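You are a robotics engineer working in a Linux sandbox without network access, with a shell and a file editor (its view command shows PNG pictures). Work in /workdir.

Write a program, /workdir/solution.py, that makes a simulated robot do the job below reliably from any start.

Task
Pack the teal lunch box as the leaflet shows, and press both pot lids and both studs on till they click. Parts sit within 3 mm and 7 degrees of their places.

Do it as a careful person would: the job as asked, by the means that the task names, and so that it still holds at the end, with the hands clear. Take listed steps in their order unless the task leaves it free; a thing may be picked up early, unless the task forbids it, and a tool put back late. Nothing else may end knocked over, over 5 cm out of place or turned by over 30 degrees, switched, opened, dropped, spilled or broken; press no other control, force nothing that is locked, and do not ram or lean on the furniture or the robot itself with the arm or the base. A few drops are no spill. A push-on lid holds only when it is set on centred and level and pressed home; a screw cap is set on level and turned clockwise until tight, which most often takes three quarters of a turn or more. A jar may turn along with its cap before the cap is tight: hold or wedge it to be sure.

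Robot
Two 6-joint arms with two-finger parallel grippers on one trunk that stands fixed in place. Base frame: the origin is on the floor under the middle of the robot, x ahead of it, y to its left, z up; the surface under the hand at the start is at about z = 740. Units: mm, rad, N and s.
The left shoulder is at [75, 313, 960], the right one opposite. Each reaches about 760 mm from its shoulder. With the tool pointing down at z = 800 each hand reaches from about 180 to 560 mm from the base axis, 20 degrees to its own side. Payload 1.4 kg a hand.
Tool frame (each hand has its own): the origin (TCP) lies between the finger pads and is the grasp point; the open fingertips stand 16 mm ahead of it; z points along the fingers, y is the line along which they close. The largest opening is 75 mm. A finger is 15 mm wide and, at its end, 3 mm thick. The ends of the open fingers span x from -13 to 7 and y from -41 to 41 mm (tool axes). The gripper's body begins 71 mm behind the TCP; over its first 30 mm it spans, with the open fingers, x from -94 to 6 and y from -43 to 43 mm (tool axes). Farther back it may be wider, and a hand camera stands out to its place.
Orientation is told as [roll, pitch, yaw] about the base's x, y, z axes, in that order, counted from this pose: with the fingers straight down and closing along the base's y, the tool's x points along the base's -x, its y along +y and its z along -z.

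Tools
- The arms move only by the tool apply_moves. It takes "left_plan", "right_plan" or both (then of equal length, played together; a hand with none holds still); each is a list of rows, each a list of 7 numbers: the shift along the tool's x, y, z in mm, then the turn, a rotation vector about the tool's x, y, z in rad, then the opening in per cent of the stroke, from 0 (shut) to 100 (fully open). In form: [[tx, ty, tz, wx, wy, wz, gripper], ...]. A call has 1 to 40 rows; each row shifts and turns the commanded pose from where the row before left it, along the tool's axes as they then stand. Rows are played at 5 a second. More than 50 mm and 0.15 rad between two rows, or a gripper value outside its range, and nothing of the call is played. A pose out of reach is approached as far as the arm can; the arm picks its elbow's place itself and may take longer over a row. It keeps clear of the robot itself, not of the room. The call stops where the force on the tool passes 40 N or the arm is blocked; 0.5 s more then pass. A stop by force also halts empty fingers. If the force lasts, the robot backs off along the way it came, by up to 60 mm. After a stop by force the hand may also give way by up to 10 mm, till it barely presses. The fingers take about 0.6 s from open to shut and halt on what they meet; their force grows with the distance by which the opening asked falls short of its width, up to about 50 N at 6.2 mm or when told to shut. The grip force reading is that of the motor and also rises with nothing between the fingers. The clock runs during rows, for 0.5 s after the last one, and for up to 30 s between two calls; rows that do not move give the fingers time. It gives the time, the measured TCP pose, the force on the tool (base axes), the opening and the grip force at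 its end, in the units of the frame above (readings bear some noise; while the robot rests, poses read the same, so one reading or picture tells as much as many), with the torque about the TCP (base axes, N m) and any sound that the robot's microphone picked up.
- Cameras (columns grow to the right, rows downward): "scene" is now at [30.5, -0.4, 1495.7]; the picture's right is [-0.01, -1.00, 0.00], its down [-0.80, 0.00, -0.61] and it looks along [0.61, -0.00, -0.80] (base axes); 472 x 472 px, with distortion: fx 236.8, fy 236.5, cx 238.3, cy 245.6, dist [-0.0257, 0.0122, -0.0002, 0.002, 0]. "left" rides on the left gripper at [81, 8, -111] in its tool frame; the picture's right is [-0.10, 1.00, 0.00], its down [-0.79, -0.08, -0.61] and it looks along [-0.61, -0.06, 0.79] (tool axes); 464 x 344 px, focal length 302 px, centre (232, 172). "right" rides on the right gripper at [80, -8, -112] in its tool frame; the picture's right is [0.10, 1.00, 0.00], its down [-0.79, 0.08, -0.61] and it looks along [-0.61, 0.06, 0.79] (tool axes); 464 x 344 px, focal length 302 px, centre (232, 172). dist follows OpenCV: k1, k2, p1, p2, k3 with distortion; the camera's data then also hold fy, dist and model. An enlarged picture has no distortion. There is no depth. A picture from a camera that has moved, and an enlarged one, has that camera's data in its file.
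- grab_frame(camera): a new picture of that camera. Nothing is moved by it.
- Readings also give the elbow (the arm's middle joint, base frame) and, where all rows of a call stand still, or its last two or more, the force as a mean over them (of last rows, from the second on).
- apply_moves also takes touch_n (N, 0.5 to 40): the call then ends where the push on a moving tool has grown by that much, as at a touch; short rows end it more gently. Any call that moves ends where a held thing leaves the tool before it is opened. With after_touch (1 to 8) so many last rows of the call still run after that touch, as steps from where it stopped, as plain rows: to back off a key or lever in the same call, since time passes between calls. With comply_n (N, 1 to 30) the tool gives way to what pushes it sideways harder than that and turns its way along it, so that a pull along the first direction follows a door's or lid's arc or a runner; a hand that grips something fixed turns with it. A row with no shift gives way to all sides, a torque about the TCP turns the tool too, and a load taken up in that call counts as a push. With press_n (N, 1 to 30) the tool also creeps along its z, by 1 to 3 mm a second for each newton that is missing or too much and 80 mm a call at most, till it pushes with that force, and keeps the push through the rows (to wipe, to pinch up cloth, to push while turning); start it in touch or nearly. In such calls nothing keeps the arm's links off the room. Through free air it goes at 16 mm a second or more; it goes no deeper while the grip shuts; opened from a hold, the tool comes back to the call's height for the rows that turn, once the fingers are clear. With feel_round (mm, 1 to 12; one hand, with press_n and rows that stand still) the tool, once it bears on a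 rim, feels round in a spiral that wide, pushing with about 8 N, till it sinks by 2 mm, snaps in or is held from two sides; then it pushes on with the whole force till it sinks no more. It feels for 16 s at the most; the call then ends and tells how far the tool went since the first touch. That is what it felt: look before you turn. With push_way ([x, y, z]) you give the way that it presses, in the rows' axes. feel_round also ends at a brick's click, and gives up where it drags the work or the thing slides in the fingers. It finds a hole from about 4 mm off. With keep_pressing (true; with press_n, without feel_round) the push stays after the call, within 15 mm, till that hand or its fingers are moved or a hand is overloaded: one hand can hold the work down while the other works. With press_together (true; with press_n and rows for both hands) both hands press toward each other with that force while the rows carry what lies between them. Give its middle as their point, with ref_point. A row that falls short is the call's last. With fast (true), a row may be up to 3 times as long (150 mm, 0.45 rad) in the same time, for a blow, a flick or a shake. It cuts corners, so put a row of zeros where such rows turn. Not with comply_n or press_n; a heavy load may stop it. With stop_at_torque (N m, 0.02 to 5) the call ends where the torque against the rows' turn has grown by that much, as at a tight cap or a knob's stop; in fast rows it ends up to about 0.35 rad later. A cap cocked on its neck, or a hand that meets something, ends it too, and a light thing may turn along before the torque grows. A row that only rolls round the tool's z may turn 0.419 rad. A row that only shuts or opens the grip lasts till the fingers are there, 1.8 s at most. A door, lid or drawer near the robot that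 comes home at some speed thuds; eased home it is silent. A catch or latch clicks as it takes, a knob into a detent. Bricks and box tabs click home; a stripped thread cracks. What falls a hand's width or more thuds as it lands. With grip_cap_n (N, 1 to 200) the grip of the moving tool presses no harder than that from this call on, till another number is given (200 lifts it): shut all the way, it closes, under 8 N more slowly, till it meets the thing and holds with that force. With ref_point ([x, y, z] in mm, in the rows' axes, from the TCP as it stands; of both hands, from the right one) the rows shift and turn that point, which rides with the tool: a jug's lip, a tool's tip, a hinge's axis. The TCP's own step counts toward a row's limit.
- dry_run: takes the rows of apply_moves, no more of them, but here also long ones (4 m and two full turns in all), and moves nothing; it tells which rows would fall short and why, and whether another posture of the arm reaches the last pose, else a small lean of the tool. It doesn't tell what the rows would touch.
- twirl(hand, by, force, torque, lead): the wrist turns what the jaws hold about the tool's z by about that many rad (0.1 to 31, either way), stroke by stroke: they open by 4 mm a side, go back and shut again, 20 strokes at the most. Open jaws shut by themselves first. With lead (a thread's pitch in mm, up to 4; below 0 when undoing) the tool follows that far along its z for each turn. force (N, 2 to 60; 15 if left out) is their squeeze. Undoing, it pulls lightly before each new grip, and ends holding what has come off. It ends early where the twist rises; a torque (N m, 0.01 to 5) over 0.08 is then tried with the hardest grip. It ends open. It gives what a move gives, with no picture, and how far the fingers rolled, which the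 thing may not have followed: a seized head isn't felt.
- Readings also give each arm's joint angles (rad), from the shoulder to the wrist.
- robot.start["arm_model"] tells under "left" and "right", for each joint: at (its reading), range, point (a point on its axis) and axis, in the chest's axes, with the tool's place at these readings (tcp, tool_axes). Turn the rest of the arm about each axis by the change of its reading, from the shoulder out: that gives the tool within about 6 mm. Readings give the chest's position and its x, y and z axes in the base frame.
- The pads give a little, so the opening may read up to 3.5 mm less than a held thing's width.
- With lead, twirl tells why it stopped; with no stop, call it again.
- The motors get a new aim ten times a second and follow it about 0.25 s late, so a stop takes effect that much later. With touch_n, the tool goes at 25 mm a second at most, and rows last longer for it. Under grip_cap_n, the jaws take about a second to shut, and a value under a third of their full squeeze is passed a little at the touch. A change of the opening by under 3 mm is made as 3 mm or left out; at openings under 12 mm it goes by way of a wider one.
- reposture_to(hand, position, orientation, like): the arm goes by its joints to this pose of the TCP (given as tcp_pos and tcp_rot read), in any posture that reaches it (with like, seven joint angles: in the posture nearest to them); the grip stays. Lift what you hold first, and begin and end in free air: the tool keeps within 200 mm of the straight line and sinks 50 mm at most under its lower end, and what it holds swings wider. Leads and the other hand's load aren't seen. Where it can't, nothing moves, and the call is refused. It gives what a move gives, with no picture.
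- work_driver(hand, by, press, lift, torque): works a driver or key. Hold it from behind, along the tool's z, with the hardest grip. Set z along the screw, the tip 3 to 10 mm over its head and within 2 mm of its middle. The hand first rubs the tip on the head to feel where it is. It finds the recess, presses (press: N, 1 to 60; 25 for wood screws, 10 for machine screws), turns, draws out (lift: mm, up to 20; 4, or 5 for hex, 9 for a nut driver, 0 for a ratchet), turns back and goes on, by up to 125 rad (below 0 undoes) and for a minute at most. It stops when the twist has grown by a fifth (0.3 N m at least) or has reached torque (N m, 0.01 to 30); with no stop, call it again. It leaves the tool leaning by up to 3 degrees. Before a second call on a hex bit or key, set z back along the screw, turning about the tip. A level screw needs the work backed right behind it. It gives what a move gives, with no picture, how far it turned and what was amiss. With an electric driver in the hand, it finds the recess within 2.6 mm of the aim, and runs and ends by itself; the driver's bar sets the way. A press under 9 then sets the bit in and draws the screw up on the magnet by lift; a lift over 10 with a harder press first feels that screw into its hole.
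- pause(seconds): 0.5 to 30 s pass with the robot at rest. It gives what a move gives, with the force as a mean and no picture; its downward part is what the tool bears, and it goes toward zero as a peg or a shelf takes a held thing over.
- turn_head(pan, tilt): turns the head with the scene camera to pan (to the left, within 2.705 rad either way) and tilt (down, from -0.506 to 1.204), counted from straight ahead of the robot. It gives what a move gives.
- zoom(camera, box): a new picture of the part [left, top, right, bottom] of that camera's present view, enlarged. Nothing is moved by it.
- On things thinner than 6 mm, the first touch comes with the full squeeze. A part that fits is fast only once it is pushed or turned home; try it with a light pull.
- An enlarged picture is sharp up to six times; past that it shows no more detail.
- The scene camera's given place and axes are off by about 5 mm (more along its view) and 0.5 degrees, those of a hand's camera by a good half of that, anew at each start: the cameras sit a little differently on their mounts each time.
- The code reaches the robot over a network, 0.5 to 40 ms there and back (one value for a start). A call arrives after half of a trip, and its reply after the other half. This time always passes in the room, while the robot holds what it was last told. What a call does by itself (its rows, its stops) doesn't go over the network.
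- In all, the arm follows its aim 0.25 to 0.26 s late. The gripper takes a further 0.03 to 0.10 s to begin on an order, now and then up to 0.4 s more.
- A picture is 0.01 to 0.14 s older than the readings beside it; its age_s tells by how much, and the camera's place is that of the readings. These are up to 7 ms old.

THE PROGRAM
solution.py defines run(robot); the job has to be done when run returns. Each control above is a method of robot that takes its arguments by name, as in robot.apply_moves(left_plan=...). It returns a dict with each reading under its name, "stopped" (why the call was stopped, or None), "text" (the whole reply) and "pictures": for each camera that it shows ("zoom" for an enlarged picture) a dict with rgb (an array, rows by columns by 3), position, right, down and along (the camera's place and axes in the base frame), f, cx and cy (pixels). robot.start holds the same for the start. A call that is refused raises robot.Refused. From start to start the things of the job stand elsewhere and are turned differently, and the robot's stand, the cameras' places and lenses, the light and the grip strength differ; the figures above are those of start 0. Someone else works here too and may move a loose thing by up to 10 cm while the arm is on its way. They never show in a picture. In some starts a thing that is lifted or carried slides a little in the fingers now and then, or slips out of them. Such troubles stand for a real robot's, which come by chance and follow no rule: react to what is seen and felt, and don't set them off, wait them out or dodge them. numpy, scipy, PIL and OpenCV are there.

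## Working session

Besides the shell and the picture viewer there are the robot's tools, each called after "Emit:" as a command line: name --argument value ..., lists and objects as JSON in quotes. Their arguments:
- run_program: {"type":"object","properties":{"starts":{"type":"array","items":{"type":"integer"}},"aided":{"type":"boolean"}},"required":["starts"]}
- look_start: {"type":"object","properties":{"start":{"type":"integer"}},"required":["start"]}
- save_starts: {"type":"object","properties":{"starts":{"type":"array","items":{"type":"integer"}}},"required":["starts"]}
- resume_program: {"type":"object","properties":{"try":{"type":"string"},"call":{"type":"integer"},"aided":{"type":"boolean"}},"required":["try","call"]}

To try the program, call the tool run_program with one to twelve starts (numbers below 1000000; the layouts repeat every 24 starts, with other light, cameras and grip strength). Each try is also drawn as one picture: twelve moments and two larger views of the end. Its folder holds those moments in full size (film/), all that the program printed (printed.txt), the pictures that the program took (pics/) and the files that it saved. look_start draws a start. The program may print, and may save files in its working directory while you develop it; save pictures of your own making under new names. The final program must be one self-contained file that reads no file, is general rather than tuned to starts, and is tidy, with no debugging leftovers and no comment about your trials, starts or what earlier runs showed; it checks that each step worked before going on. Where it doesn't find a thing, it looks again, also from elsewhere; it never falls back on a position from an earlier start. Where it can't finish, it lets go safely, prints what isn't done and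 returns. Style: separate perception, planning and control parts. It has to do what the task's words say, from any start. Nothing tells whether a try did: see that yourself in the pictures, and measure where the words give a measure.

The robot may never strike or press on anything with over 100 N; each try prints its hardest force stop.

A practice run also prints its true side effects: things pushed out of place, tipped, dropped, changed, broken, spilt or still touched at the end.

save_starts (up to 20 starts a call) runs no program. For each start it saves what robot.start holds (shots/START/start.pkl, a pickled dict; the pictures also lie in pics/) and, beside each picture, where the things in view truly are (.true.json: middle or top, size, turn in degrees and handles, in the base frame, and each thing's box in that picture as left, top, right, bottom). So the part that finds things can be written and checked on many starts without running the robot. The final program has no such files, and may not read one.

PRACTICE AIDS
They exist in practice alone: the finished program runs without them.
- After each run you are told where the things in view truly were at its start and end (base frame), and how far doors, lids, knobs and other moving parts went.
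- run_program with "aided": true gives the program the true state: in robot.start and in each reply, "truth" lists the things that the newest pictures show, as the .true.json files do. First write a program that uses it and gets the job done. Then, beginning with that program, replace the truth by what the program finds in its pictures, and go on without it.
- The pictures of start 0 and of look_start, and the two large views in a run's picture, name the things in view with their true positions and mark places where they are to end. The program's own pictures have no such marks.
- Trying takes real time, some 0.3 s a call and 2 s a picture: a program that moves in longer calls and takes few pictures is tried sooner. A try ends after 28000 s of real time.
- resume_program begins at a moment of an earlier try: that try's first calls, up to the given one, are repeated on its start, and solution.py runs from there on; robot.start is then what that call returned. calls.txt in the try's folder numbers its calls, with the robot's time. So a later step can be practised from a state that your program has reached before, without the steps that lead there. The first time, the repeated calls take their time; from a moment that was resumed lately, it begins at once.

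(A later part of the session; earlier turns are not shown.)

```bash
cd /workdir; cat src/e_world.py
```

```text
# ----------------------------------------------------------------------------------------------
# Perception: where the things and the cameras are
# ----------------------------------------------------------------------------------------------

def spread_of(shifts, turns):
    """A covariance of nudges from deviations in mm and degrees, each one number or three."""
    return np.diag(np.r_[np.ones(3) * shifts, np.ones(3) * np.radians(turns)] ** 2)


def lever(arm):
    """How a nudge about one point moves a pose that lies at arm from it."""
    A = np.eye(6)
    A[:3, 3:] = np.cross(arm, np.eye(3))
    return A


def slant(T):
    """By how many degrees a pose is off having one of its axes upright."""
    return np.degrees(np.arccos(min(np.abs(T[2, :3]).max(), 1.0)))


def levelled(T):
    """T turned the least so that one of its axes is upright."""
    axis = T[:3, np.abs(T[2, :3]).argmax()]
    return pose(turn_onto(axis * np.sign(axis[2]), EZ) @ T[:3, :3], T[:3, 3])


LYING_FLAT = spread_of((5, 5, 0.05), (0.03, 0.03, 8))  # the box and the boards tell where the table's top is
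LET_GO = spread_of((1.5, 1.5, 0.4), (0.6, 0.6, 2.5))
LYING_LEVEL = spread_of((5, 5, 0.3), (0.3, 0.3, 8))
LYING_ANYHOW = spread_of((5, 5, 3), 10)
LEANING = spread_of((5, 5, 1), (2.5, 2.5, 8))
OFFERED = spread_of(4, 2)
SEATED = spread_of((2, 2, 0.4), (3, 3, 2))
NEARLY_SEATED = spread_of((3, 3, 0.7), 3)
PERCHED = spread_of(6, 12)
JOGGED = spread_of((1, 1, 0.005), (0.003, 0.003, 0.7))  # what may happen to a thing between two looks


class Mount:
    """What is known of the errors in a camera's given place: their mean and their covariance."""

    def __init__(self, spread, state=np.zeros(6)):
        self.state, self.spread = self.untaught = state, spread
        self.given = np.eye(4)

    def forget(self):
        self.state, self.spread = self.untaught

    def camera(self, state):
        return nudged(self.given, state)

    def jacobian(self, state):
        here = self.camera(state)
        return np.array([difference(self.camera(state + 1e-5 * e), here) / 1e-5 for e in np.eye(len(state))]).T


class ArmMount(Mount):
    """How an arm's true pose differs from its readings.

    The state has six numbers each for the joints' zeros, their give under load, the place of the arm's base,
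    and a remainder at the tool that changes from place to place.
    """

    REMAINDER = spread_of(0.8, 0.25)

    def __init__(self, hand, eye):
        zeros, give = np.array([0.02, 0.02, 0.03, 0.06, 0.06, 0.06]), np.array([1e-4, 0.001, 0.003, 0.01, 0.015, 1e-4])
        super().__init__(block_diag(np.diag(zeros ** 2), np.diag(give ** 2), spread_of(10, 0.4), self.REMAINDER),
                         np.r_[0, 0.01, -0.03, 0, 0, 0, 0, 0, 0.008, 0.013, 0.048, np.zeros(13)])
        self.kinematics, self.eye, self.q = Kinematics(hand), eye, np.zeros(6)  # eye: the camera's pose on the tool
        self.eye_spread = spread_of(3.0, 0.3)

    def errors(self, state, q):
        return state[:6] + state[6:12] * self.kinematics.torques(q)

    def frame(self, state):
        return nudged(pose(p=self.kinematics.base), state[12:18]) @ pose(p=-self.kinematics.base)

    def tool(self, q, state=None):
        """The tool's true pose when the joints read q."""
        state = self.state if state is None else state
        return nudged(self.frame(state) @ self.kinematics.chain(q + self.errors(state, q))[0], state[18:])

    def joints(self, T):
        """What the joints read when the tool is truly at T."""
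        q = self.kinematics.joints(inverse(self.frame(self.state)) @ nudged(T, -self.state[18:]))
        return q - self.errors(self.state, q - self.errors(self.state, q))

    def reading(self, T):
        """The pose that the robot reports when the tool is truly at T, or as near to it as the joints allow."""
        return self.kinematics.chain(self.joints(T).clip(Kinematics.LOW + 0.02, Kinematics.HIGH - 0.02))[0]

    def ease(self, poses):
        q = self.kinematics.joints(inverse(self.frame(self.state)) @ poses)
        return np.minimum(self.kinematics.ease(q - self.errors(self.state, HOME)), self.kinematics.ease(q) + 0.4)

    def camera(self, state):
        return self.tool(self.q, state) @ self.eye

    def jacobian(self, state):
        T, points, axes = self.kinematics.chain(self.q + self.errors(state, self.q))
        eye = apply(T, self.eye[:3, 3])
        joints = np.c_[np.cross(axes, eye - points), axes].T
        return np.hstack([joints, joints * self.kinematics.torques(self.q),
                          lever(eye - self.kinematics.base), lever(eye - T[:3, 3])])

    def arrive(self, q):
        """Take a new posture; the farther it is from the last, the less of the remainder holds."""
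        distance, angle = gap(self.tool(q), self.tool(self.q))
        kept = np.exp(-(distance / 150) ** 2 - (angle / 30) ** 2 - 0.005)
        fade = np.r_[np.ones(18), np.full(6, kept)]
        self.q, self.state, self.spread = q, self.state * fade, self.spread * np.outer(fade, fade)
        self.spread[18:, 18:] += (1 - kept ** 2) * self.REMAINDER


@dataclass(eq=False)
class Thing:
    kind: Kind
    pose: np.ndarray = None  # None while its place is not known
    spread: np.ndarray = None  # of its pose; while it is held, of its grip about the pads
    packed: np.ndarray = None  # its pose in the box, once it counts as a part of that
    grip: np.ndarray = None  # its pose in the tool, while it is held
    width: float = 0.0  # between the fingers
    handled: bool = False
    clicked: bool = False  # heard to snap home
    spot: np.ndarray = None  # on the table, where it was lost
    refuted: tuple = ()  # places where it was believed to be, and was not

    def __str__(self):
        return self.kind.name

    @property
    def rests(self):
        return self.kind.rests if self.kind.topples or self.handled else self.kind.rests[:1]

    @property
    def may_tip(self):
        """Whether it may be carried or put down otherwise than upright."""
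        return self.kind.topples or self.pose[2, 2] < 0.5

    def lose(self, near):
        self.spot, self.pose, self.grip = np.r_[near[:2, 3], TABLE + 15], None, None

    def odds(self, point):
        """A handicap for a place that was refuted, or is far from where the thing got away."""
        strays = 220 if self.kind.sides == ROUND else 120
        distance = np.linalg.norm(point - self.spot) if self.handled and self.spot is not None else 0
        return -0.15 * (np.clip(distance / strays - 1, 0, 1) + sum(np.linalg.norm(point - p) < 25 for p in self.refuted))


class Guess(NamedTuple):
    pose: np.ndarray
    spread: np.ndarray
    credit: float = 0.0  # how much worse it may fit than a pose that nothing speaks for
    holder: Thing = None  # what it would sit in


class Terrain:
    """The height of convex pieces over the table, on three maps with ever wider margins."""

    MARGINS, CORNER, SHAPE = (0, 3, 8), np.float32([-60, -850]), (1000, 1700)
    TILTS = np.radians([(a, b, 0) for a in range(-30, 31, 3) for b in range(-30, 31, 3)])

    def __init__(self, pieces=()):
        self.maps = np.full((len(self.MARGINS), *self.SHAPE), TABLE, np.float32)
        for corners in sorted(pieces, key=lambda piece: piece[:, 2].max()):
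            hull, top = cv2.convexHull(np.int32((corners[:, :2] - self.CORNER)[:, ::-1] * 8)), corners[:, 2].max()
            for heights, margin in zip(self.maps, self.MARGINS):
                cv2.fillConvexPoly(heights, hull, float(top), shift=3)
                cv2.polylines(heights, [hull], True, float(top), max(2 * margin - 1, 1), shift=3)

    def clearance(self, points, maps=(-1,)):
        """How far each set of points is above each of those maps."""
        rows, columns = (np.clip(np.int32(points[..., k] - self.CORNER[k] + 0.5), 0, self.SHAPE[k] - 1) for k in (0, 1))
        cells = rows * self.SHAPE[1] + columns
        return [(points[..., 2] - self.maps[k].take(cells)).min(axis=-1) for k in maps]

    def leaning(self, kind, T):
        """The pose in which a thing rests if it hangs over an edge there; T as it is, where there is none."""
        turns = Rotation.from_rotvec(self.TILTS).as_matrix() @ T[:3, :3]
        clearance, = self.clearance(np.float32(T[:3, 3] + kind.skin @ turns.transpose(0, 2, 1)), (0,))
        best = (clearance + 9 * np.linalg.norm(self.TILTS, axis=1)).argmax()
        return pose(turns[best], T[:3, 3] - clearance[best] * EZ)

    def perches(self, kind, T, eye):
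        """The poses on the line of sight in which a thing just rests on what is under it, the nearest to T first."""
        points, steps = apply(T, kind.skin), np.arange(-130.0, 110)[:, None] * unit(T[:3, 3] - eye)
        points[:, :2] -= 3 * unit(points[:, :2] - T[:2, 3])  # it may stand close by a wall
        above = self.clearance(np.float32(points + steps[:, None]), (0,))[0] > 0
        return [shift(*step) @ T for step in sorted(steps[1:][above[:-1] & ~above[1:]], key=np.linalg.norm)] or [T]


@dataclass(eq=False)
class Sighting:
    thing: Thing
    fit: Fit
    camera: np.ndarray  # the camera's pose that the fit took for granted


def reconcile(mount, sightings):
    """The mount's state and spread, and the pose and spread of each sighted thing, that agree best."""
    state, stiffness = mount.state, np.linalg.inv(mount.spread)
    priors = [s.thing.spread + JOGGED for s in sightings]
    for last in (False, False, True):
        camera, J = mount.camera(state), mount.jacobian(state)
        normal, slope, terms = stiffness.copy(), stiffness @ (state - mount.state), []
        for s, prior in zip(sightings, priors):
            seen = camera @ inverse(s.camera) @ s.fit.pose
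            ray = seen[:3, 3] - camera[:3, 3]
            slack = prior + spread_of(0.15, 0.15) + np.outer(*[np.r_[0.003 * ray, 0, 0, 0]] * 2)
            gain = np.linalg.inv(np.eye(6) + s.fit.information @ slack)
            B, W = lever(ray) @ J, gain @ s.fit.information
            force = W @ difference(seen, s.thing.pose) + gain @ s.fit.pull
            normal, slope = normal + B.T @ W @ B, slope + B.T @ force
            terms.append((B, W, force, slack))
        spread = np.linalg.inv(normal)
        step = -spread @ slope
        state, places = state + step, []
        for k, (B, W, force, slack) in enumerate(terms):
            prior, force = priors[k], force + W @ B @ step
            carried = prior @ W @ B
            places.append((nudged(sightings[k].thing.pose, prior @ force),
                           prior - prior @ W @ prior + carried @ spread @ carried.T))
            if force @ slack @ force > 30 and not last:  # too far off to be an error of measurement: it has moved
                priors[k] = prior + LYING_FLAT
    return state, spread, places


class World:
    """All things of the job, and the means to find them in a picture and to follow them."""

    COUNTS = ((BOX, 1), (FOOD_BOARD, 1), (LID_BOARD, 1), (CLEAR_LID, 1), (ICE_PACK, 1), (DIVIDER, 3),
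              (RED_POT, 1), (YELLOW_POT, 1), (RED_LID, 1), (YELLOW_LID, 1), (FLAPJACK, 1), (CUCUMBER, 1),
              (SANDWICH, 2), (CHEESE, 1), (STUD, 2))

    def __init__(self):
        self.things = [Thing(kind) for kind, count in self.COUNTS for _ in range(count)]
        self.box, self.boards, self.fixtures = self.things[0], self.things[1:3], self.things[:3]

    def loose(self, kind=None):
        """The things, or those of a kind, that are neither packed nor held."""
        return [thing for thing in self.things
                if thing.packed is None and thing.grip is None and kind in (None, thing.kind)]

    def known(self, but=None):
        return [thing for thing in self.loose() if thing.pose is not None and thing is not but]

    def lost(self):
        return [thing for thing in self.loose() if thing.pose is None]

    def forget(self):
        for thing in self.things:
            thing.pose = None

    def pack(self, thing):
        """From now on the thing is seen and avoided as a part of the box."""
        thing.packed = inverse(self.box.pose) @ thing.pose
        self.assemble()

    def unpack(self, thing):
        thing.pose, thing.spread, thing.packed = self.box.pose @ thing.packed, LET_GO, None
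        self.assemble()

    def assemble(self):
        self.box.kind = BOX.joined([(thing.kind, thing.packed) for thing in self.things if thing.packed is not None])

    def solids(self, but=None):
        return [item for thing in self.known(but) for item in placed_solids(thing.kind, thing.pose)]

    def terrain(self, but=None, more=()):
        return Terrain([*(apply(T, solid.corners) for T, solid, _ in self.solids(but)), *more])

    @property
    def middle(self):
        """The point of the table that lies midway between the boards, as far as that is known."""
        places = [thing.pose[:2, 3] + offset for thing, offset in zip(self.fixtures, ((25, 0), (0, -315), (0, 315)))
                  if thing.pose is not None]
        return np.r_[np.median(places, axis=0) if places else (510, 50), 0]

    def ground(self, point, margin=0.0):
        """The height of the table, the board or the box's floor at a point."""
        for thing, height in ((self.box, FLOOR), *((board, BOARD) for board in self.boards)):
            if thing.pose is not None:
                if (np.abs(apply(inverse(thing.pose), point)[:2]) < np.array(thing.kind.size[:2]) / 2 + margin).all():
                    return TABLE + height
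        return TABLE

    def follow(self, view, mount, things):
        """Refine the things' places and the camera's from a picture. Gives the fit of each thing."""
        sightings, fits, state, spread = [], {}, mount.state, mount.spread
        for thing in things:
            view.pose = mount.camera(state)
            A = lever(thing.pose[:3, 3] - view.eye) @ mount.jacobian(state)
            doubt = thing.spread + 4 * JOGGED + A @ spread @ A.T
            tries = int(np.clip(np.sqrt(np.trace(doubt[:3, :3])) - 3, 2, 40))
            others = self.solids(but=thing)
            fit = best_fit(view, thing.kind, thing.pose, doubt, others, tries)
            if fit.count > 50 and fit.quality < 0.6 and thing not in self.boards:
                pushed = best_fit(view, thing.kind, thing.pose, doubt + LYING_FLAT, others, 6)
                if pushed.sound and pushed.support > fit.support + 0.12 * fit.count:
                    fit, thing.spread = pushed, thing.spread + LYING_FLAT
            fits[thing] = fit
            if fit.sound:
                sightings.append(Sighting(thing, fit, view.pose))
                state, spread, places = reconcile(mount, sightings)
        if sightings:
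            mount.state, mount.spread = state, spread
            for sighting, place in zip(sightings, places):
                sighting.thing.pose, sighting.thing.spread = place
        view.pose = mount.camera(state)
        return fits

    def on_table(self, points, margin=0.0):
        half = 680 if self.box.pose is None else 600
        return (np.abs(points[..., 0] - 440) < 310 + margin) & (np.abs(points[..., 1] - self.middle[1]) < half + margin)

    def overlaps(self, kind, T, but=()):
        """Whether a thing in that pose would be well inside another."""
        middle = kind.corners.mean(axis=0)
        core = apply(T, middle + np.vstack([share * (kind.corners - middle) for share in (0, 0.4, 0.75)]))
        return any(solid.distance(apply(inverse(other.pose), core)).min() < -1.0
                   for other in self.known() if other not in but for solid, _ in other.kind.solids)

    def free_seats(self, thing):
        """Guesses for a thing in the places that are made for it."""
        found = [Guess(board.pose @ seat, SEATED, 0.25, board) for board in self.boards if board.pose is not None
                 for kind, seat in board.kind.seats if kind is thing.kind]
        packed = [other.packed for other in self.things if other.packed is not None and other.kind is thing.kind]
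        for seat in LEAFLET if self.box.pose is not None else ():
            if seat.kind is thing.kind and all(gap(T, seat.place)[0] > 15 for T in packed):
                T = self.box.pose @ seat.place
                fell_in = thing.spot is not None and seat.base is None and np.linalg.norm((T[:3, 3] - thing.spot)[:2]) < 50
                found.append(Guess(T, NEARLY_SEATED, 0.05 if fell_in else -0.1, self.box))
        return found


class Search:
    """Looks all over one picture for lost things."""

    TUMBLES = [pose(R) for R in Rotation.random(200, random_state=0).as_matrix()]

    def __init__(self, world, view, doubt=np.zeros((6, 6)), hints=()):
        self.world, self.view, self.doubt, self.hints = world, view, doubt, list(hints)
        size = view.rgb.shape[1::-1]
        spots = view.at_level(np.mgrid[3:size[0]:6, 3:size[1]:6].T, TABLE + 15)
        hidden = (first_met(view, view.screens, spots.reshape(-1, 3))[1] < 1).reshape(spots.shape[:2])
        self.region, self.hidden = (cv2.resize(np.float32(mask), size) > 0.5
                                    for mask in (world.on_table(spots, 40), hidden))
        self.rgb = cv2.GaussianBlur(view.rgb, (0, 0), 0.7)

    def find(self, things):
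        """Give places to those of the things that are lost and show, beginning with what others lie on."""
        self.settle([thing for thing in things if thing in self.world.fixtures])
        self.settle([thing for thing in things if thing not in self.world.fixtures])

    def settle(self, things):
        """Place the clearest things first."""
        plain = {}
        for needed, tries in ((0.8, 0), (0.58, 4), (0.5, 4)):
            offers, further = {}, {}
            while lost := {thing.kind: thing for thing in reversed(things) if thing.pose is None}:
                for kind, thing in lost.items():
                    if kind not in plain:
                        plain[kind] = self.hints + self.world.free_seats(thing) + self.plain_guesses(thing)
                        plain[kind] += self.lid_guesses() if thing is self.world.box else []
                    if kind not in further:
                        thorough = needed < (0.55 if thing.spot is None else 0.8)
                        further[kind] = self.further_guesses(thing) if thorough else []
                    if kind not in offers:
                        offers[kind] = self.seek(thing, plain[kind] + further[kind], tries)
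                thing = lost[max(offers, key=lambda kind: offers[kind][0])]
                if offers[thing.kind][0] < needed:
                    break
                _, thing.pose, thing.spread = offers[thing.kind]
                if thing.kind.topples or thing.spot is not None:
                    thing.pose = right_way_round(self.view, thing.kind, thing.pose, self.world.solids(but=thing))
                offers = {kind: offer for kind, offer in offers.items()
                          if gap(offer[1], thing.pose)[0] > kind.radius + thing.kind.radius}

    def matches(self, thing, colours):
        """The best matches of a resting thing with the blobs of those colours, as (score, pose, patch)."""
        world, hidden, fixed = self.world, self.hidden, thing in self.world.fixtures
        for other in world.things:
            T = other.pose if other.packed is None else None if world.box.pose is None else world.box.pose @ other.packed
            if T is not None and other.grip is None and (fixed or other not in world.fixtures):
                hidden = hidden | (silhouette(self.view, other.kind, T, hidden.shape) > 0)
        evidence = np.float32(np.where(hidden, 0.4, self.region * likeness(self.rgb, colours)))
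        patches = [Patch(self.view, thing.kind, evidence, *blob) for blob in blobs_of(self.view, thing.kind, evidence)]
        ground = world.ground if not fixed and thing.packed is None else lambda _: TABLE + RIM * (not fixed)
        found = [(score, T, patch) for patch in patches
                 for score, T in patch.resting(thing.rests, ground) if world.on_table(T[:3, 3])]
        return sorted(found, key=lambda match: -match[0])[:4 + 6 * len(world.loose(thing.kind))]

    def plain_guesses(self, thing):
        """Guesses for the thing lying level, or with one side on the edge of a board."""
        found, world = [], self.world
        boards = Terrain(apply(board.pose, LID_BOARD.corners) for board in world.boards if board.pose is not None)
        for _, T, _ in self.matches(thing, thing.kind.colours):
            credit = 0.15 if thing is world.box and thing.spot is not None else thing.kind.odds(T)
            low, high = (world.ground(T[:3, 3], way * thing.kind.radius) for way in (-1, 1))
            if thing in world.fixtures or low == high:
                found.append(Guess(T, LYING_LEVEL, credit))
                continue
            ray = T[:3, 3] - self.view.eye
            below, midway, above = (shift(*ray * (thing.kind.standing(T, level) - T)[2, 3] / ray[2]) @ T
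                                    for level in (low, (low + high) / 2, high))
            leaning = boards.leaning(thing.kind, midway)
            found += [Guess(above, LYING_LEVEL, credit)] if world.ground(above[:3, 3], 4) == high else []
            found += [Guess(below, LYING_LEVEL, credit)] if world.ground(below[:3, 3]) == low else []
            found += [Guess(leaning, LEANING, credit - 0.03)] if slant(leaning) > 2 else []
        return found

    def lid_guesses(self):
        """Guesses for the box from its lid, once that dims its colour."""
        return [Guess(T @ turned @ inverse(lid.packed), LYING_LEVEL, 0.15)
                for lid in self.world.things if lid.kind is CLEAR_LID and lid.packed is not None
                for _, T, _ in self.matches(lid, lid.kind.colours) if T[2, 2] > 0.5 for turned in lid.kind.symmetries]

    def further_guesses(self, thing):
        """Guesses by the colour of the thing's main piece alone, and for it lying anyhow on other things."""
        matches = self.matches(thing, thing.kind.outlines[0][1])
        found = [Guess(T, LYING_LEVEL, thing.kind.odds(T)) for _, T, _ in matches]
        if thing.kind.topples or thing.handled:
            matches = sorted(matches + self.matches(thing, thing.kind.colours), key=lambda match: -match[0])
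            patches, terrain = list(dict.fromkeys(patch for *_, patch in matches))[:4], self.world.terrain()
            tumbled = [match for patch in patches for match in patch.best(self.TUMBLES, self.world.ground, 3)]
            for _, T, *_ in matches[:5] + sorted(tumbled, key=lambda match: -match[0])[:6]:
                found += [Guess(perch, PERCHED, min(thing.kind.odds(T), -0.1) - 0.04)
                          for perch in terrain.perches(thing.kind, T, self.view.eye)[:3]]
        return found

    def seek(self, thing, guesses, tries):
        """The best that comes of the guesses, as its score, pose and spread."""
        world, kind, best = self.world, thing.kind, (0.0, np.eye(4), None)
        others, terrain = world.solids(), None if thing in world.fixtures else world.terrain()
        doubt = self.doubt + spread_of((1.5 * tries, 1.5 * tries, 0), 0)

        def fitted(T, spread):
            """The fit from a guess, and its spread. A thing's apparent size tells little of its distance."""
            fit = best_fit(self.view, kind, T, spread + doubt, others, tries)
            if fit.quality > 0.3:
                spread_after = np.linalg.inv(np.linalg.inv(spread) + 0.05 * fit.information)
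                if spread is PERCHED or spread is LYING_ANYHOW:
                    ray = np.r_[0.012 * (fit.pose[:3, 3] - self.view.eye), 0, 0, 0]
                    step = difference(terrain.perches(kind, fit.pose, self.view.eye)[0], fit.pose)
                    fit.pose = nudged(fit.pose, step * (ray @ ray) / (ray @ ray + 9 + 0.1 * step @ step))
                    spread_after += np.outer(ray, ray)
                return fit, spread_after
            return fit, spread

        for guess, spread, credit, holder in guesses:
            near = [holder] if terrain else world.things[len(world.fixtures):]  # what it may well enclose or lie in
            if world.overlaps(kind, guess, near + world.boards):
                continue
            fit, after = fitted(guess, spread)
            score = fit.quality + credit * (fit.quality > 0.45 or fit.sound)
            if terrain and spread is LYING_LEVEL and (0.15 if tries else 0.45) < fit.quality < 0.7:
                askew, askew_after = fitted(guess, LYING_ANYHOW)
                if askew.quality - 0.2 > max(fit.quality, score):
                    fit, after, spread = askew, askew_after, LYING_ANYHOW
                    score = fit.quality + min(credit, 0) - 0.04 - 0.005 * slant(fit.pose)
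            score += thing.odds(fit.pose[:3, 3])
            but = near + world.boards * (spread is not LYING_LEVEL)
            if score > max(best[0], 0.3) and not world.overlaps(kind, fit.pose, but):
                best = score, fit.pose, after
            if best[0] > 0.92 and terrain:
                break
        return best


def table_tint(rgb):
    """The colour of the table in a picture that shows much of it, or None."""
    pixels = np.float32(rgb[::4, ::4])
    hue, saturation, value = cv2.split(cv2.cvtColor(pixels / 255, cv2.COLOR_RGB2HSV))
    wooden = (hue > 15) & (hue < 46) & (saturation > 0.27) & (saturation < 0.68) & (value > 0.3)
    return np.median(pixels[wooden], axis=0) if wooden.mean() > 0.08 else None


def given_pose(picture):
    R = Rotation.from_matrix(np.array([picture["right"], picture["down"], picture["along"]]).T).as_matrix()
    return pose(R, picture["position"])


def stitch(tiles):
    """One picture from enlarged parts of a camera's view."""
    focal = tiles[0]["f"]
    low = np.min([-np.array([t["cx"], t["cy"]]) / t["f"] for t in tiles], axis=0) * focal
    high = np.max([(t["rgb"].shape[1::-1] - np.array([t["cx"], t["cy"]])) / t["f"] for t in tiles], axis=0) * focal
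    size = tuple(np.int32(high - low))
    total = np.zeros((size[1], size[0], 4), np.float32)
    for tile in tiles:
        scale, (rows, columns) = focal / tile["f"], tile["rgb"].shape[:2]
        weight = np.outer(*(np.minimum(np.arange(n), np.arange(n)[::-1]).clip(0.01, 30) for n in (rows, columns)))
        layer = np.float32(np.dstack([tile["rgb"], np.ones((rows, columns))]) * weight[..., None])
        M = np.c_[np.eye(2) * scale, (0.5 - np.array([tile["cx"], tile["cy"]])) * scale - low - 0.5]
        total += cv2.warpAffine(layer, M, size)
    return {**tiles[0], "rgb": total[..., :3] / (total[..., 3:] + 1e-9), "cx": -low[0], "cy": -low[1]}
```

```bash
cd /workdir; cat src/i_job.py src/f_eyes.py
```

```text
# ----------------------------------------------------------------------------------------------
# Control: the job, step by step
# ----------------------------------------------------------------------------------------------

class Job:
    ATTEMPTS = 12  # for any one step
    ASIDES = np.array([(0, 0, 0), (0.7, 0.9, 0), (-0.7, -0.9, 0), (-0.9, 0.6, 0.6), (0.9, -0.6, -0.6),
                       (0, 1.8, 0), (0, -1.8, 0)])  # mm along a load's x and y, and degrees about the upright

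    def __init__(self, robot):
        self.robot, self.world = robot, World()
        self.arms = {hand: Arm(robot, hand) for hand in HANDS}
        self.eyes = Eyes(robot, self.world)
        self.planner = Planner(self.world, {hand: arm.mount for hand, arm in self.arms.items()})
        self.done = {}  # seat: the thing that is in it
        self.leeway = dict.fromkeys(LEAFLET, 1.8)  # mm, for a part that nothing guides; it grows with each try

    def do(self):
        """Tells whether all seats were filled; either way the hands end empty and clear."""
        finished = (self.persist(self.prepare) and all(self.persist(self.fill, seat) for seat in CONTENTS)
                    and self.persist(self.review) and all(self.persist(self.fill, seat) for seat in LEAFLET))
        self.persist(self.retire)
        return finished

    def persist(self, step, *arguments):
        """Repeat a step till it tells that it has worked."""
        troubled = False
        for _ in range(self.ATTEMPTS):
            try:
                if troubled:
                    self.recover()
                troubled = False
                if step(*arguments):
                    return True
            except Trouble as trouble:
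                print(f"Trying again: {trouble}")
                troubled = True
        return False

    def recover(self):
        """Get both hands clear of all things, and empty unless they are seen to hold their load; then look anew."""
        for arm in self.arms.values():
            if arm.load is None and not arm.opening:
                arm.open(arm.width + 10)
            self.rise(arm)
            if arm.load is not None and (arm.dropped or arm.width < min(3.0, arm.load.width - 4)):
                arm.load.lose(arm.pose)
                arm.load = None
            if arm.load is not None and arm.load not in self.eyes.look(arm):
                self.put_aside(arm)
        self.survey()

    def retire(self):
        for arm in self.arms.values():
            if arm.load is not None:
                self.put_aside(arm)
        self.clear()
        return True

    # Getting about

    def travel(self, arm, goal):
        """Bring the hand above a pose, clear of all things."""
        if arm.load is None:
            arm.opening = STROKE
        arm.move(*self.planner.route(arm.hand, arm.pose, goal, arm.load), rest=1)

    def rise(self, arm):
        arm.move(self.planner.route(arm.hand, arm.pose, arm.pose, arm.load)[0], stride=18)

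    def clear(self, but=None):
        for arm in self.arms.values():
            if arm is not but and gap(arm.pose, arm.park)[0] > 60:
                self.travel(arm, arm.park)

    def use(self, hand):
        self.clear(but=self.arms[hand])
        return self.arms[hand]

    def use_nearer(self, point):
        return self.use("left" if point[1] > 0 else "right")

    # Looking

    def prepare(self):
        """Find the things, and learn the arms' errors from the box. Tells whether that stood still meanwhile."""
        box = self.world.box
        self.world.forget()
        for arm in self.arms.values():
            arm.mount.forget()
        self.eyes.face_table()
        self.survey()
        before = box.pose
        if before is None or not all(self.calibrate(self.use(hand)) for hand in reversed(HANDS)):
            return False
        self.survey()
        if box.pose is None or np.any(np.array(gap(box.pose, before)) > (6.0, 3.0)):
            return False
        self.scout(self.world.things)
        return True

    def calibrate(self, arm):
        """Tells whether the hand has seen the box from several sides."""
        views = (self.regard(arm, self.world.box.pose[:3, 3], 250, roll, gauge=True) for roll in (0.0, 1.2, -1.2))
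        return sum(self.world.box in seen for seen in views) >= 2

    def survey(self):
        self.clear()
        self.eyes.survey()

    def regard(self, arm, point, distance, roll=0.0, across=(0, 0, 0), gauge=False):
        """Look at a point with a hand's camera. Gives the known things that are seen."""
        viewpoint = self.planner.viewpoint(arm.hand, point, distance, roll, across)
        if viewpoint is None:
            return set()
        self.travel(arm, viewpoint)
        return self.eyes.look(arm, gauge)

    def scout(self, things):
        """Search the table with the hands' cameras while any of the things is lost."""
        spots = [thing.spot for thing in things if thing.pose is None and thing.spot is not None]
        for point in spots + self.planner.lookouts():
            if any(thing.pose is None for thing in things):
                self.regard(self.use_nearer(point), point, 280)
                Search(self.world, self.eyes.last).find(self.world.lost())

    def find(self, thing, hints):
        """Look for a thing that the last picture did not bear out: in that picture, then from elsewhere."""
        thing.lose(hints[0].pose)
        Search(self.world, self.eyes.last, hints=hints).find([thing])
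        if thing.pose is None:
            self.regard(self.use_nearer(thing.spot), thing.spot, 260)
            Search(self.world, self.eyes.last, hints=hints).find([thing])
        if thing.pose is not None:
            self.eyes.missed.discard(thing)

    def review(self):
        """Look at the loose food once more, and count it as not yet packed till it is found to sit right."""
        for seat in [seat for seat in self.done if not seat.entry]:
            self.world.unpack(self.done.pop(seat))
            self.allow(seat)
        self.clear()
        self.eyes.inspect(self.world.box)
        for thing in [thing for thing, fit in self.eyes.fits.items() if thing.kind.soft and fit.quality < 0.35]:
            self.find(thing, [Guess(thing.pose, LYING_LEVEL, 0.15)])
        return True

    def watch(self, arm, *things):
        """Look, and make sure that the load and those things are seen, and that nothing has gone from its place."""
        seen = self.eyes.look(arm)
        self.eyes.missed |= set(things) - seen - self.eyes.unclear
        if arm.load not in seen:
            raise Trouble(f"the {arm.load} is not seen in the fingers")
        if self.eyes.missed:
            raise Trouble(f"the {next(iter(self.eyes.missed))} is not where it was")

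    # Filling a seat

    def goal(self, seat):
        if self.world.box.pose is None:
            raise Trouble("the lunch box is not found")
        return self.world.box.pose @ (seat.pose if seat.base is None else self.done[seat.base].packed @ seat.pose)

    def fill(self, seat):
        """Bring a part one leg nearer to a seat. Tells whether one is in it."""
        if not self.filled(seat):
            self.carry(seat)
        return self.filled(seat)

    def filled(self, seat):
        for thing in self.world.loose(seat.kind):
            if seat not in self.done and (thing.clicked if seat.snap else self.sits(thing, seat)):
                thing.pose = thing.pose if self.sits(thing, seat) else self.goal(seat)
                self.world.pack(thing)
                self.done[seat], self.eyes.unclear, self.planner.failures = thing, set(), []
        return seat in self.done

    def sits(self, thing, seat):
        if thing.pose is None:
            return False
        distance, angle = gap(thing.pose, thing.kind.likest(self.goal(seat), thing.pose))
        return distance < (3.0 if seat.entry else self.leeway[seat]) and angle < 5.0

    def allow(self, seat):
        self.leeway[seat] = min(self.leeway[seat] + 0.2, 2.8)

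    def carry(self, seat):
        arm, direct = next((arm for arm in self.arms.values() if arm.load is not None), None), True
        if arm is None:
            thing, leg = self.choose(seat)
            if (leg is None or (leg.swing and self.planner.failures)) and self.tow(thing):
                return
            if leg is None:
                self.allow(seat)
                raise Trouble(f"the {thing} cannot be taken where it lies")
            arm, direct = self.use(leg.hand), leg.direct and not (seat.snap and abs(leg.skew) > 8)
            if not self.take(arm, thing, leg):
                return
        turned = self.planner.put_down(arm.hand, arm.load, self.goal(seat)) if direct else None
        if turned is None or not self.put_in(arm, seat, turned):
            spot, handover = self.planner.change_of_grip(arm.hand, arm.load, self.goal(seat))
            if handover is None:
                self.set_down(arm, spot)
            else:
                self.hand_over(arm, handover)

    def choose(self, seat):
        """The part that is best taken for a seat, and how."""
        free = self.world.loose(seat.kind)
        free = [thing for thing in free if thing.handled] or free  # one that has fallen may lie in the way
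        if self.eyes.missed or any(thing.pose is None for thing in free):
            self.survey()
        if all(thing.pose is None for thing in free):
            self.scout(free[:1])
        legs = [(thing, self.planner.first_leg(thing, self.goal(seat))) for thing in free if thing.pose is not None]
        if not legs:
            raise Trouble(f"no {seat} is found")
        return min(legs, key=lambda item: np.inf if item[1] is None else item[1].cost)

    def tow(self, thing):
        """Draw a flat thing nearer, with the shut fingers on its top. Tells whether there was a way to."""
        for looked in (False, True):
            hand, poses = self.planner.towing(thing)
            if len(poses) < 3:
                return False
            self.travel(arm := self.use(hand), poses[0])
            if not looked:
                self.eyes.look(arm)
        arm.open(0.0)
        arm.settle(raised(poses[0], 10), 2.0)
        arm.move([raised(poses[0], -6)], stride=4, free=False)
        arm.move(raised(poses, -6), stride=8, free=False)
        arm.move([raised(poses[-1], 40)], stride=12)
        self.rise(arm)
        thing.handled = True
        thing.lose(poses[-1])
        self.survey()
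        self.planner.failures = []
        return True

    def take(self, arm, thing, leg):
        """Pick a thing up; but not if, from near by, it lies otherwise than was planned for."""
        planned = thing.pose
        self.travel(arm, leg.tool(planned))
        if thing not in self.eyes.look(arm) | self.eyes.unclear:
            self.planner.failures.append(leg.tool(planned))
            spot = thing.spot
            self.find(thing, [Guess(planned, LYING_LEVEL, 0.15)])
            if thing.pose is None or gap(thing.pose, planned)[0] > 30:
                thing.refuted, thing.spot = (*thing.refuted, planned[:3, 3]), thing.spot if spot is None else spot
            elif max(gap(thing.pose, thing.kind.likest(planned, thing.pose))) < 6:
                self.eyes.unclear.add(thing)
            return False
        if self.eyes.missed or max(gap(thing.pose, planned)) > 10 or self.eyes.reconsider(thing):
            return False
        target = leg.tool(thing.pose)
        arm.opening = self.planner.opening(target, leg.width + leg.spare, thing, least=6)
        self.planner.failures.append(target)  # till it has worked
        thing.handled = True
        arm.settle(within_reach(arm.mount, raised(target, arm.height(target) - 8)), 2.0)
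        self.seize(arm, thing, leg)
        up = (arm.pose @ thing.grip @ inverse(thing.pose))[:3, 2]
        arm.move([shift(*12 * up) @ arm.pose], stride=6)
        self.rise(arm)
        self.planner.failures.pop()
        self.watch(arm)
        return True

    def seize(self, arm, thing, leg):
        """From just short of a thing, bring the fingers about it and shut them."""
        target = leg.tool(thing.pose)
        arm.move([target], stride=12)
        arm.settle(target, 1.5)
        if apply(thing.pose, thing.kind.corners)[:, 2].max() < self.world.ground(thing.pose[:3, 3]) + 6:
            arm.move([raised(target, -5)], stride=3, free=False)  # a plate lies so low that the tips must touch down
        lag = nudged(np.eye(4), difference(inverse(target) @ arm.pose, np.eye(4)) * (1, 0, 1, 0, 1, 0))
        arm.shut(thing.kind.squeeze)
        swing = leg.swing * np.clip((arm.width + 1.5 - leg.width) / (leg.spare + 1e-6), 0, 1)  # as much as is left
        grip = inverse(askew(thing.pose @ leg.grasp, 0, swing) @ lag) @ thing.pose
        if leg.skew:
            arm.move([tipped(thing, arm.pose, grip)], stride=4, free=False)
        if not leg.width - (15 if thing.kind.soft else 5.5) < arm.width < leg.width + 3 + leg.spare:
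            raise Trouble(f"the fingers did not close on the {thing}")
        aslant = thing.kind is DIVIDER or slant(thing.pose) > 2 or leg.spare > 0
        thing.grip, thing.spread, thing.width, arm.load = grip, HELD + TURNED * aslant, leg.width, thing
        thing.refuted = ()

    def hand_over(self, giver, leg):
        """Pass the load to the other hand, in the air."""
        thing, taker = giver.load, self.arms[leg.hand]
        self.travel(giver, leg.offer)
        self.watch(giver)
        grip, taken_from = thing.grip, thing.pose
        self.travel(taker, giver.pose @ grip @ leg.grasp @ shift(0, 0, -BACK_OFF))
        thing.pose, thing.spread, thing.grip = giver.pose @ grip, OFFERED, None
        try:
            for distance in (55, 25):
                taker.settle(thing.pose @ leg.grasp @ shift(0, 0, -distance), 2.0)
                if thing not in self.eyes.look(taker, partner=giver):
                    raise Trouble(f"the {thing} is not seen by the hand that is to take it")
            taker.open(leg.width + PASSING + 2)
            self.seize(taker, thing, leg)
        finally:
            keeper, other = (giver, taker) if taker.load is None else (taker, giver)
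            if keeper is giver:
                thing.grip, thing.spread = grip, HELD + TURNED
                self.planner.failed_handovers += 1
            thing.pose, other.load = taken_from, None
            other.open(max(other.opening, other.width + PASSING))
            other.move([other.pose @ shift(0, 0, -BACK_OFF)], stride=12)
        self.clear(but=taker)
        self.watch(taker)

    def put_aside(self, arm):
        self.set_down(arm, self.planner.change_of_grip(arm.hand, arm.load, arm.load.pose)[0])

    def set_down(self, arm, spot):
        """Put the load on a free spot of the table; with none that suits it, as it comes."""
        spot = None if spot is None else self.planner.put_down(arm.hand, arm.load, spot)
        spot = self.planner.anyhow(arm.load) if spot is None else spot
        self.travel(arm, spot @ inverse(arm.load.grip))
        self.eyes.look(arm)
        target = spot @ inverse(arm.load.grip)
        arm.settle(raised(target, 8), 2.0)
        arm.move([raised(target, 0.5)], stride=4, free=False)
        self.let_go(arm, spot[2, 3])

    def put_in(self, arm, seat, turned):
        """Bring the load into its seat and let it go. Tells whether it went in."""
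        thing, above = arm.load, seat.entry + 5 if seat.entry else 36

        def target(height=0.0):
            return raised(thing.kind.likest(self.goal(seat), turned) @ inverse(thing.grip), height)

        self.travel(arm, turned @ inverse(thing.grip))
        self.watch(arm, self.world.box)
        arm.settle(target(arm.height(target()) - 6), 2.0)
        for scatter in (1.0, 1.5, 2.0):
            arm.move([target(above)], stride=12)
            self.watch(arm)
            arm.settle(target(above), 1.5)
            if self.insert(arm, target, seat, scatter) if seat.entry else self.place(arm, target):
                thing.clicked = seat.snap > 0 and arm.press(target())
                self.allow(seat)
                self.let_go(arm, self.goal(seat)[2, 3])
                return True
            thing.spread = HELD + TURNED
        self.planner.failures.append(target())
        self.rise(arm)
        return False

    def insert(self, arm, target, seat, scatter):
        """Lower a close-fitting load till it bears; where it lands on an edge, look and try a little aside."""
        thing, entry = arm.load, seat.entry - seat.snap

        def aside(x, y, yaw):
            middle = target(seat.snap) @ thing.grip
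            return nudged(middle, np.r_[middle[:3, :2] @ (x, y), 0, 0, np.radians(yaw)]) @ inverse(thing.grip)

        for count, offset in enumerate(self.ASIDES * (scatter, scatter, 1)):
            level = arm.height(target(seat.snap))
            if level < entry - 9:  # jammed part way in
                break
            if count:
                arm.hop(raised(aside(*offset), level + 4))
                thing.spread = thing.spread + TURNED
                self.watch(arm)
                if arm.miss(raised(aside(*offset), level), 0.0) > 1.1:
                    arm.hop(raised(aside(*offset), level + 4))
            if arm.lower(aside(*offset), level, entry):
                return thing.kind is not DIVIDER or self.in_groove(arm, target)
        return False

    def in_groove(self, arm, target):
        """Tells whether a held divider is in its groove, as it also goes down beside that."""
        arm.load.spread = arm.load.spread + TURNED
        self.eyes.look(arm)
        return arm.miss(target(), 0.0) < 3.0

    def place(self, arm, target):
        """Lower a load with room about it to its target, by sight. Tells whether it is down."""
        arm.move([target(1.5)], stride=8, free=False)
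        if arm.height(target()) > 6.5:
            return False
        for tolerance in (0.8, 0.9, 1.0, 1.2, 1.5):
            self.eyes.look(arm, grip=False)
            if arm.miss(target(1.5), 0.2) < tolerance:
                break
            arm.hop(target(1.5), free=arm.height(target()) > 1.0)
        return True

    def let_go(self, arm, level):
        """Open the fingers, rise, and see how the thing lies; its origin should be at that level."""
        thing = arm.load
        left_at = arm.pose @ thing.grip
        resting = raised(levelled(left_at), level - left_at[2, 3])
        thing.pose, thing.spread, thing.grip, arm.load = resting, LET_GO, None, None
        arm.open(self.planner.opening(arm.pose, thing.width, thing, least=4))
        self.rise(arm)
        if thing.kind is ICE_PACK:  # end on, as the head sees it, a raised end does not show
            seen = thing in self.regard(arm, resting[:3, 3], 230, across=resting[:3, 0])
        else:
            self.clear()
            seen = thing in self.eyes.inspect(thing)
        if not (thing.clicked or seen and (thing.kind.soft or self.eyes.fits[thing].quality > 0.68)):
            self.find(thing, [Guess(resting, LYING_LEVEL, 0.15), Guess(left_at, LYING_ANYHOW, 0.05)])


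def run(robot):
    job = Job(robot)
    if not job.do():
        print("Not done:", ", ".join(str(seat) for seat in LEAFLET if seat not in job.done))


# ----------------------------------------------------------------------------------------------
# Perception: taking pictures and learning from them
# ----------------------------------------------------------------------------------------------

PINCH = 9.0  # how far ahead of the TCP the pads bear
HELD = spread_of((1.5, 0.6, 1.5), (2, 1, 2))  # about the pads, in the tool's axes
TURNED = spread_of(0, (0, 3, 0))  # more, for what lay aslant or has met an edge
SLID = spread_of((4, 1, 4), (3, 10, 3))


class Eyes:
    def __init__(self, robot, world):
        self.robot, self.world = robot, world
        self.head = Mount(spread_of((0.01, 0.01, 8), (0.6, 0.6, 0.001)))  # its other errors merely shift the frame
        self.tints = {camera: [] for camera in ("scene", *HANDS)}
        self.overview, self.last = None, None  # the scene camera's plain view, and the newest near view
        self.fits = {}  # of the things in that view
        self.missed = set()  # things that a hand's picture should have shown, since the last survey
        self.unclear = set()  # things that were missed though they had not moved

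    def view(self, camera, picture, mount):
        """A picture with its colours balanced and its camera placed."""
        rgb, tints = picture["rgb"], self.tints[camera]
        tint = table_tint(rgb[:, rgb.shape[1] // 4:-rgb.shape[1] // 4] if camera == "scene" else rgb)
        tints += [] if tint is None else [tint]
        gain = TABLE_TINT / np.median(tints, axis=0) if tints else 1.0
        view = View(np.float32(rgb * gain), picture["f"], np.array([picture["cx"], picture["cy"]]),
                    mount.camera(mount.state))
        view.screen(robot_solids([PLATFORM]))
        return view

    def face_table(self):
        self.robot.turn_head(pan=0.0, tilt=1.0)
        picture = self.robot.grab_frame(camera="scene")["pictures"]["scene"]
        self.overview = View(picture["rgb"], picture["f"], np.array([picture["cx"], picture["cy"]]), given_pose(picture))

    def enlarged(self, points, times):
        """One picture of the scene camera, enlarged so many times, that takes in all the points."""
        side = len(self.overview.rgb)
        pixels, size = self.overview.project(points)[0].clip(0, side), int(side / times)
        starts = []
        for low, high in zip(pixels.min(axis=0), pixels.max(axis=0)):
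            count = max(int(np.ceil((high - low - 8) / (size - 8))), 1)
            firsts = np.linspace(low, high - size, count) if count > 1 else np.array([(low + high - size) / 2])
            starts.append([int(first) for first in firsts.clip(0, side - size)])
        picture = stitch([self.robot.zoom(camera="scene", box=[u, v, u + size, v + size])["pictures"]["zoom"]
                          for v in starts[1] for u in starts[0]])
        self.head.given = given_pose(picture)
        return self.view("scene", picture, self.head)

    def survey(self):
        """Check all places from above, and search for what is lost. The arms must be out of the way."""
        world, view = self.world, self.enlarged(block((140, 780), (-620, 720), (TABLE, TABLE + 50)), 3.75)
        if not world.known():
            for thing in world.fixtures:  # one by one, as the bare board's outline also fits the other
                Search(world, view, spread_of((0, 0, 10), 0.6)).find([thing])
            for thing in world.known():
                thing.pose, thing.spread = thing.kind.standing(levelled(thing.pose), TABLE), LYING_FLAT
        for thing in world.known():
            thing.spread = thing.spread + 2 * JOGGED
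        for thing, fit in world.follow(view, self.head, world.known()).items():
            if fit.count > 25 and fit.quality < 0.3:
                thing.lose(thing.pose)
        self.unclear |= self.missed & set(world.known())
        self.missed = set()
        Search(world, view).find(world.lost())

    def inspect(self, thing):
        """Look closely from above at a thing, or at the box if it is there. Gives the things that are borne out."""
        box = self.world.box
        subject = box if box.pose is not None and gap(box.pose, thing.pose)[0] < box.kind.radius + 10 else thing
        return self.learn(self.enlarged(apply(subject.pose, subject.kind.corners), 5.6), self.head)

    def look(self, arm, gauge=False, partner=None, grip=True):
        """Learn from a hand's picture, in which a partner's hand may show. Gives the things that it bears out."""
        mount = arm.mount
        picture = self.robot.grab_frame(camera=arm.hand)["pictures"][arm.hand]
        mount.arrive(mount.kinematics.joints(given_pose(picture) @ inverse(arm.given_eye)))
        view = self.view(arm.hand, picture, mount)
        if gauge:
            self.gauge(view, mount)
        tool, seen = view.pose @ inverse(mount.eye), set()
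        view.screen(robot_solids([PALM, *fingers(arm.gape)], tool))
        if partner is not None:
            view.screen(robot_solids([PALM, CAMERA, *fingers(partner.gape)], partner.pose))
        if arm.load is not None:
            seen |= {arm.load} if grip and self.follow_load(view, tool, arm.load, arm.width) else set()
            view.screen(placed_solids(arm.load.kind, tool @ arm.load.grip))
        return seen | self.learn(view, mount)

    def learn(self, view, mount):
        fits = self.world.follow(view, mount, self.in_sight(view))
        self.missed |= {thing for thing, fit in fits.items() if fit.count > 70 and fit.quality < 0.2} - self.unclear
        self.last, self.fits = view, fits
        seen = {thing for thing, fit in fits.items() if fit.sound}
        for thing in seen:
            if thing.spot is not None:  # it was lost once, and may have tumbled
                thing.pose = right_way_round(view, thing.kind, thing.pose, self.world.solids(but=thing))
        return seen

    def reconsider(self, thing):
        """Tells whether the newest picture shows a thing resting on another side, where that is easily mistaken."""
        believed, spread = thing.pose, thing.spread
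        if thing.kind not in (CHEESE, FLAPJACK, STUD):
            return False
        thing.pose = thing.spot = None
        Search(self.world, self.last, hints=[Guess(believed, spread + JOGGED, 0.03 + thing.kind.odds(believed))]).find([thing])
        if thing.pose is not None:
            distance, angle = gap(thing.kind.likest(thing.pose, believed), believed)
            if distance < 12 and angle > 45:
                return True
        thing.pose, thing.spread = believed, spread
        return False

    def in_sight(self, view):
        """The known things that are near and in a picture, the best landmarks first."""
        def nearness(thing):
            pixels, _ = view.project(view.in_front(apply(thing.pose, thing.kind.corners)))
            inside = (len(pixels) and (pixels.max(axis=0) > 20).all()
                      and (pixels.min(axis=0) < np.array(view.rgb.shape[1::-1]) - 20).all())
            return np.linalg.norm(thing.pose[:3, 3] - view.eye) - thing.kind.radius if inside else np.inf

        near = sorted((thing for thing in self.world.known() if nearness(thing) < view.focal), key=nearness)[:9]
        return sorted(near, key=lambda thing: thing is not self.world.box)

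    def gauge(self, view, mount):
        """Refine the camera's place on the tool from the outline of the open fingers."""
        alone = View(view.rgb, view.focal, view.centre, mount.eye)
        alone.screen(robot_solids([PALM, *fingers(STROKE, (7, 8, 10))]))
        fit = best_fit(alone, FINGERTIPS, np.eye(4), mount.eye_spread, [], 6)
        if fit.quality > 0.4:
            mount.eye = inverse(fit.pose) @ mount.eye
            mount.eye_spread = np.linalg.inv(np.linalg.inv(mount.eye_spread) + 0.1 * fit.information)
            view.pose = mount.camera(mount.state)

    def follow_load(self, view, tool, thing, opening):
        """Refine how a thing sits in the fingers. Tells whether it is seen there."""
        kind, expected, pinch = thing.kind, tool @ thing.grip, apply(tool, PINCH * EZ)
        if kind.soft:
            kind = kind.squashed(thing.grip[1, :3], np.clip((opening + 0.3) / thing.width, 0.7, 1))
        A = lever(expected[:3, 3] - pinch) @ block_diag(tool[:3, :3], tool[:3, :3])
        down, others = np.r_[tool[:3, 1] * tool[2, 1] - EZ, 0, 0, 0], self.world.solids()  # the way it would slide
        spread, slack = A @ (thing.spread + 0.03 * HELD) @ A.T, A @ SLID @ A.T + 50 * np.outer(down, down)
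        fit = best_fit(view, kind, expected, A @ (HELD + thing.spread) @ A.T / 1.5, others, 3)
        if fit.quality < 0.7:
            slid = best_fit(view, kind, nudged(expected, 5 * down), slack, others, 16)
            gripped = (np.abs(apply(inverse(slid.pose), pinch)) < np.array(kind.size) / 2 + 6).all()
            if gripped and slid.sound and slid.support > fit.support + 0.12 * fit.count:
                fit, spread = slid, spread + slack
        if fit.quality < 0.35:
            return False
        T, after, misfit = blended(expected, spread, fit)
        if misfit > 20:
            T, after, _ = blended(expected, spread + slack, fit)
        thing.grip, thing.spread = inverse(tool) @ T, np.linalg.solve(A, np.linalg.solve(A, after).T)
        return True


def blended(expected, spread, fit):
    """The pose and spread that agree best with a prior and a fit, and how far those disagree.

    The errors of an outline's points are not independent, and are larger where few of them are borne out.
    """
    trust, stiffness = 0.003 + 0.05 * window(fit.quality, 0.85, 1, 0.45) ** 2, np.linalg.inv(spread)
    offset, after = difference(expected, fit.pose), np.linalg.inv(trust * fit.information + stiffness)
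    step = after @ (trust * fit.pull + stiffness @ offset)
    return nudged(fit.pose, step), after, offset @ stiffness @ (offset - step)
```

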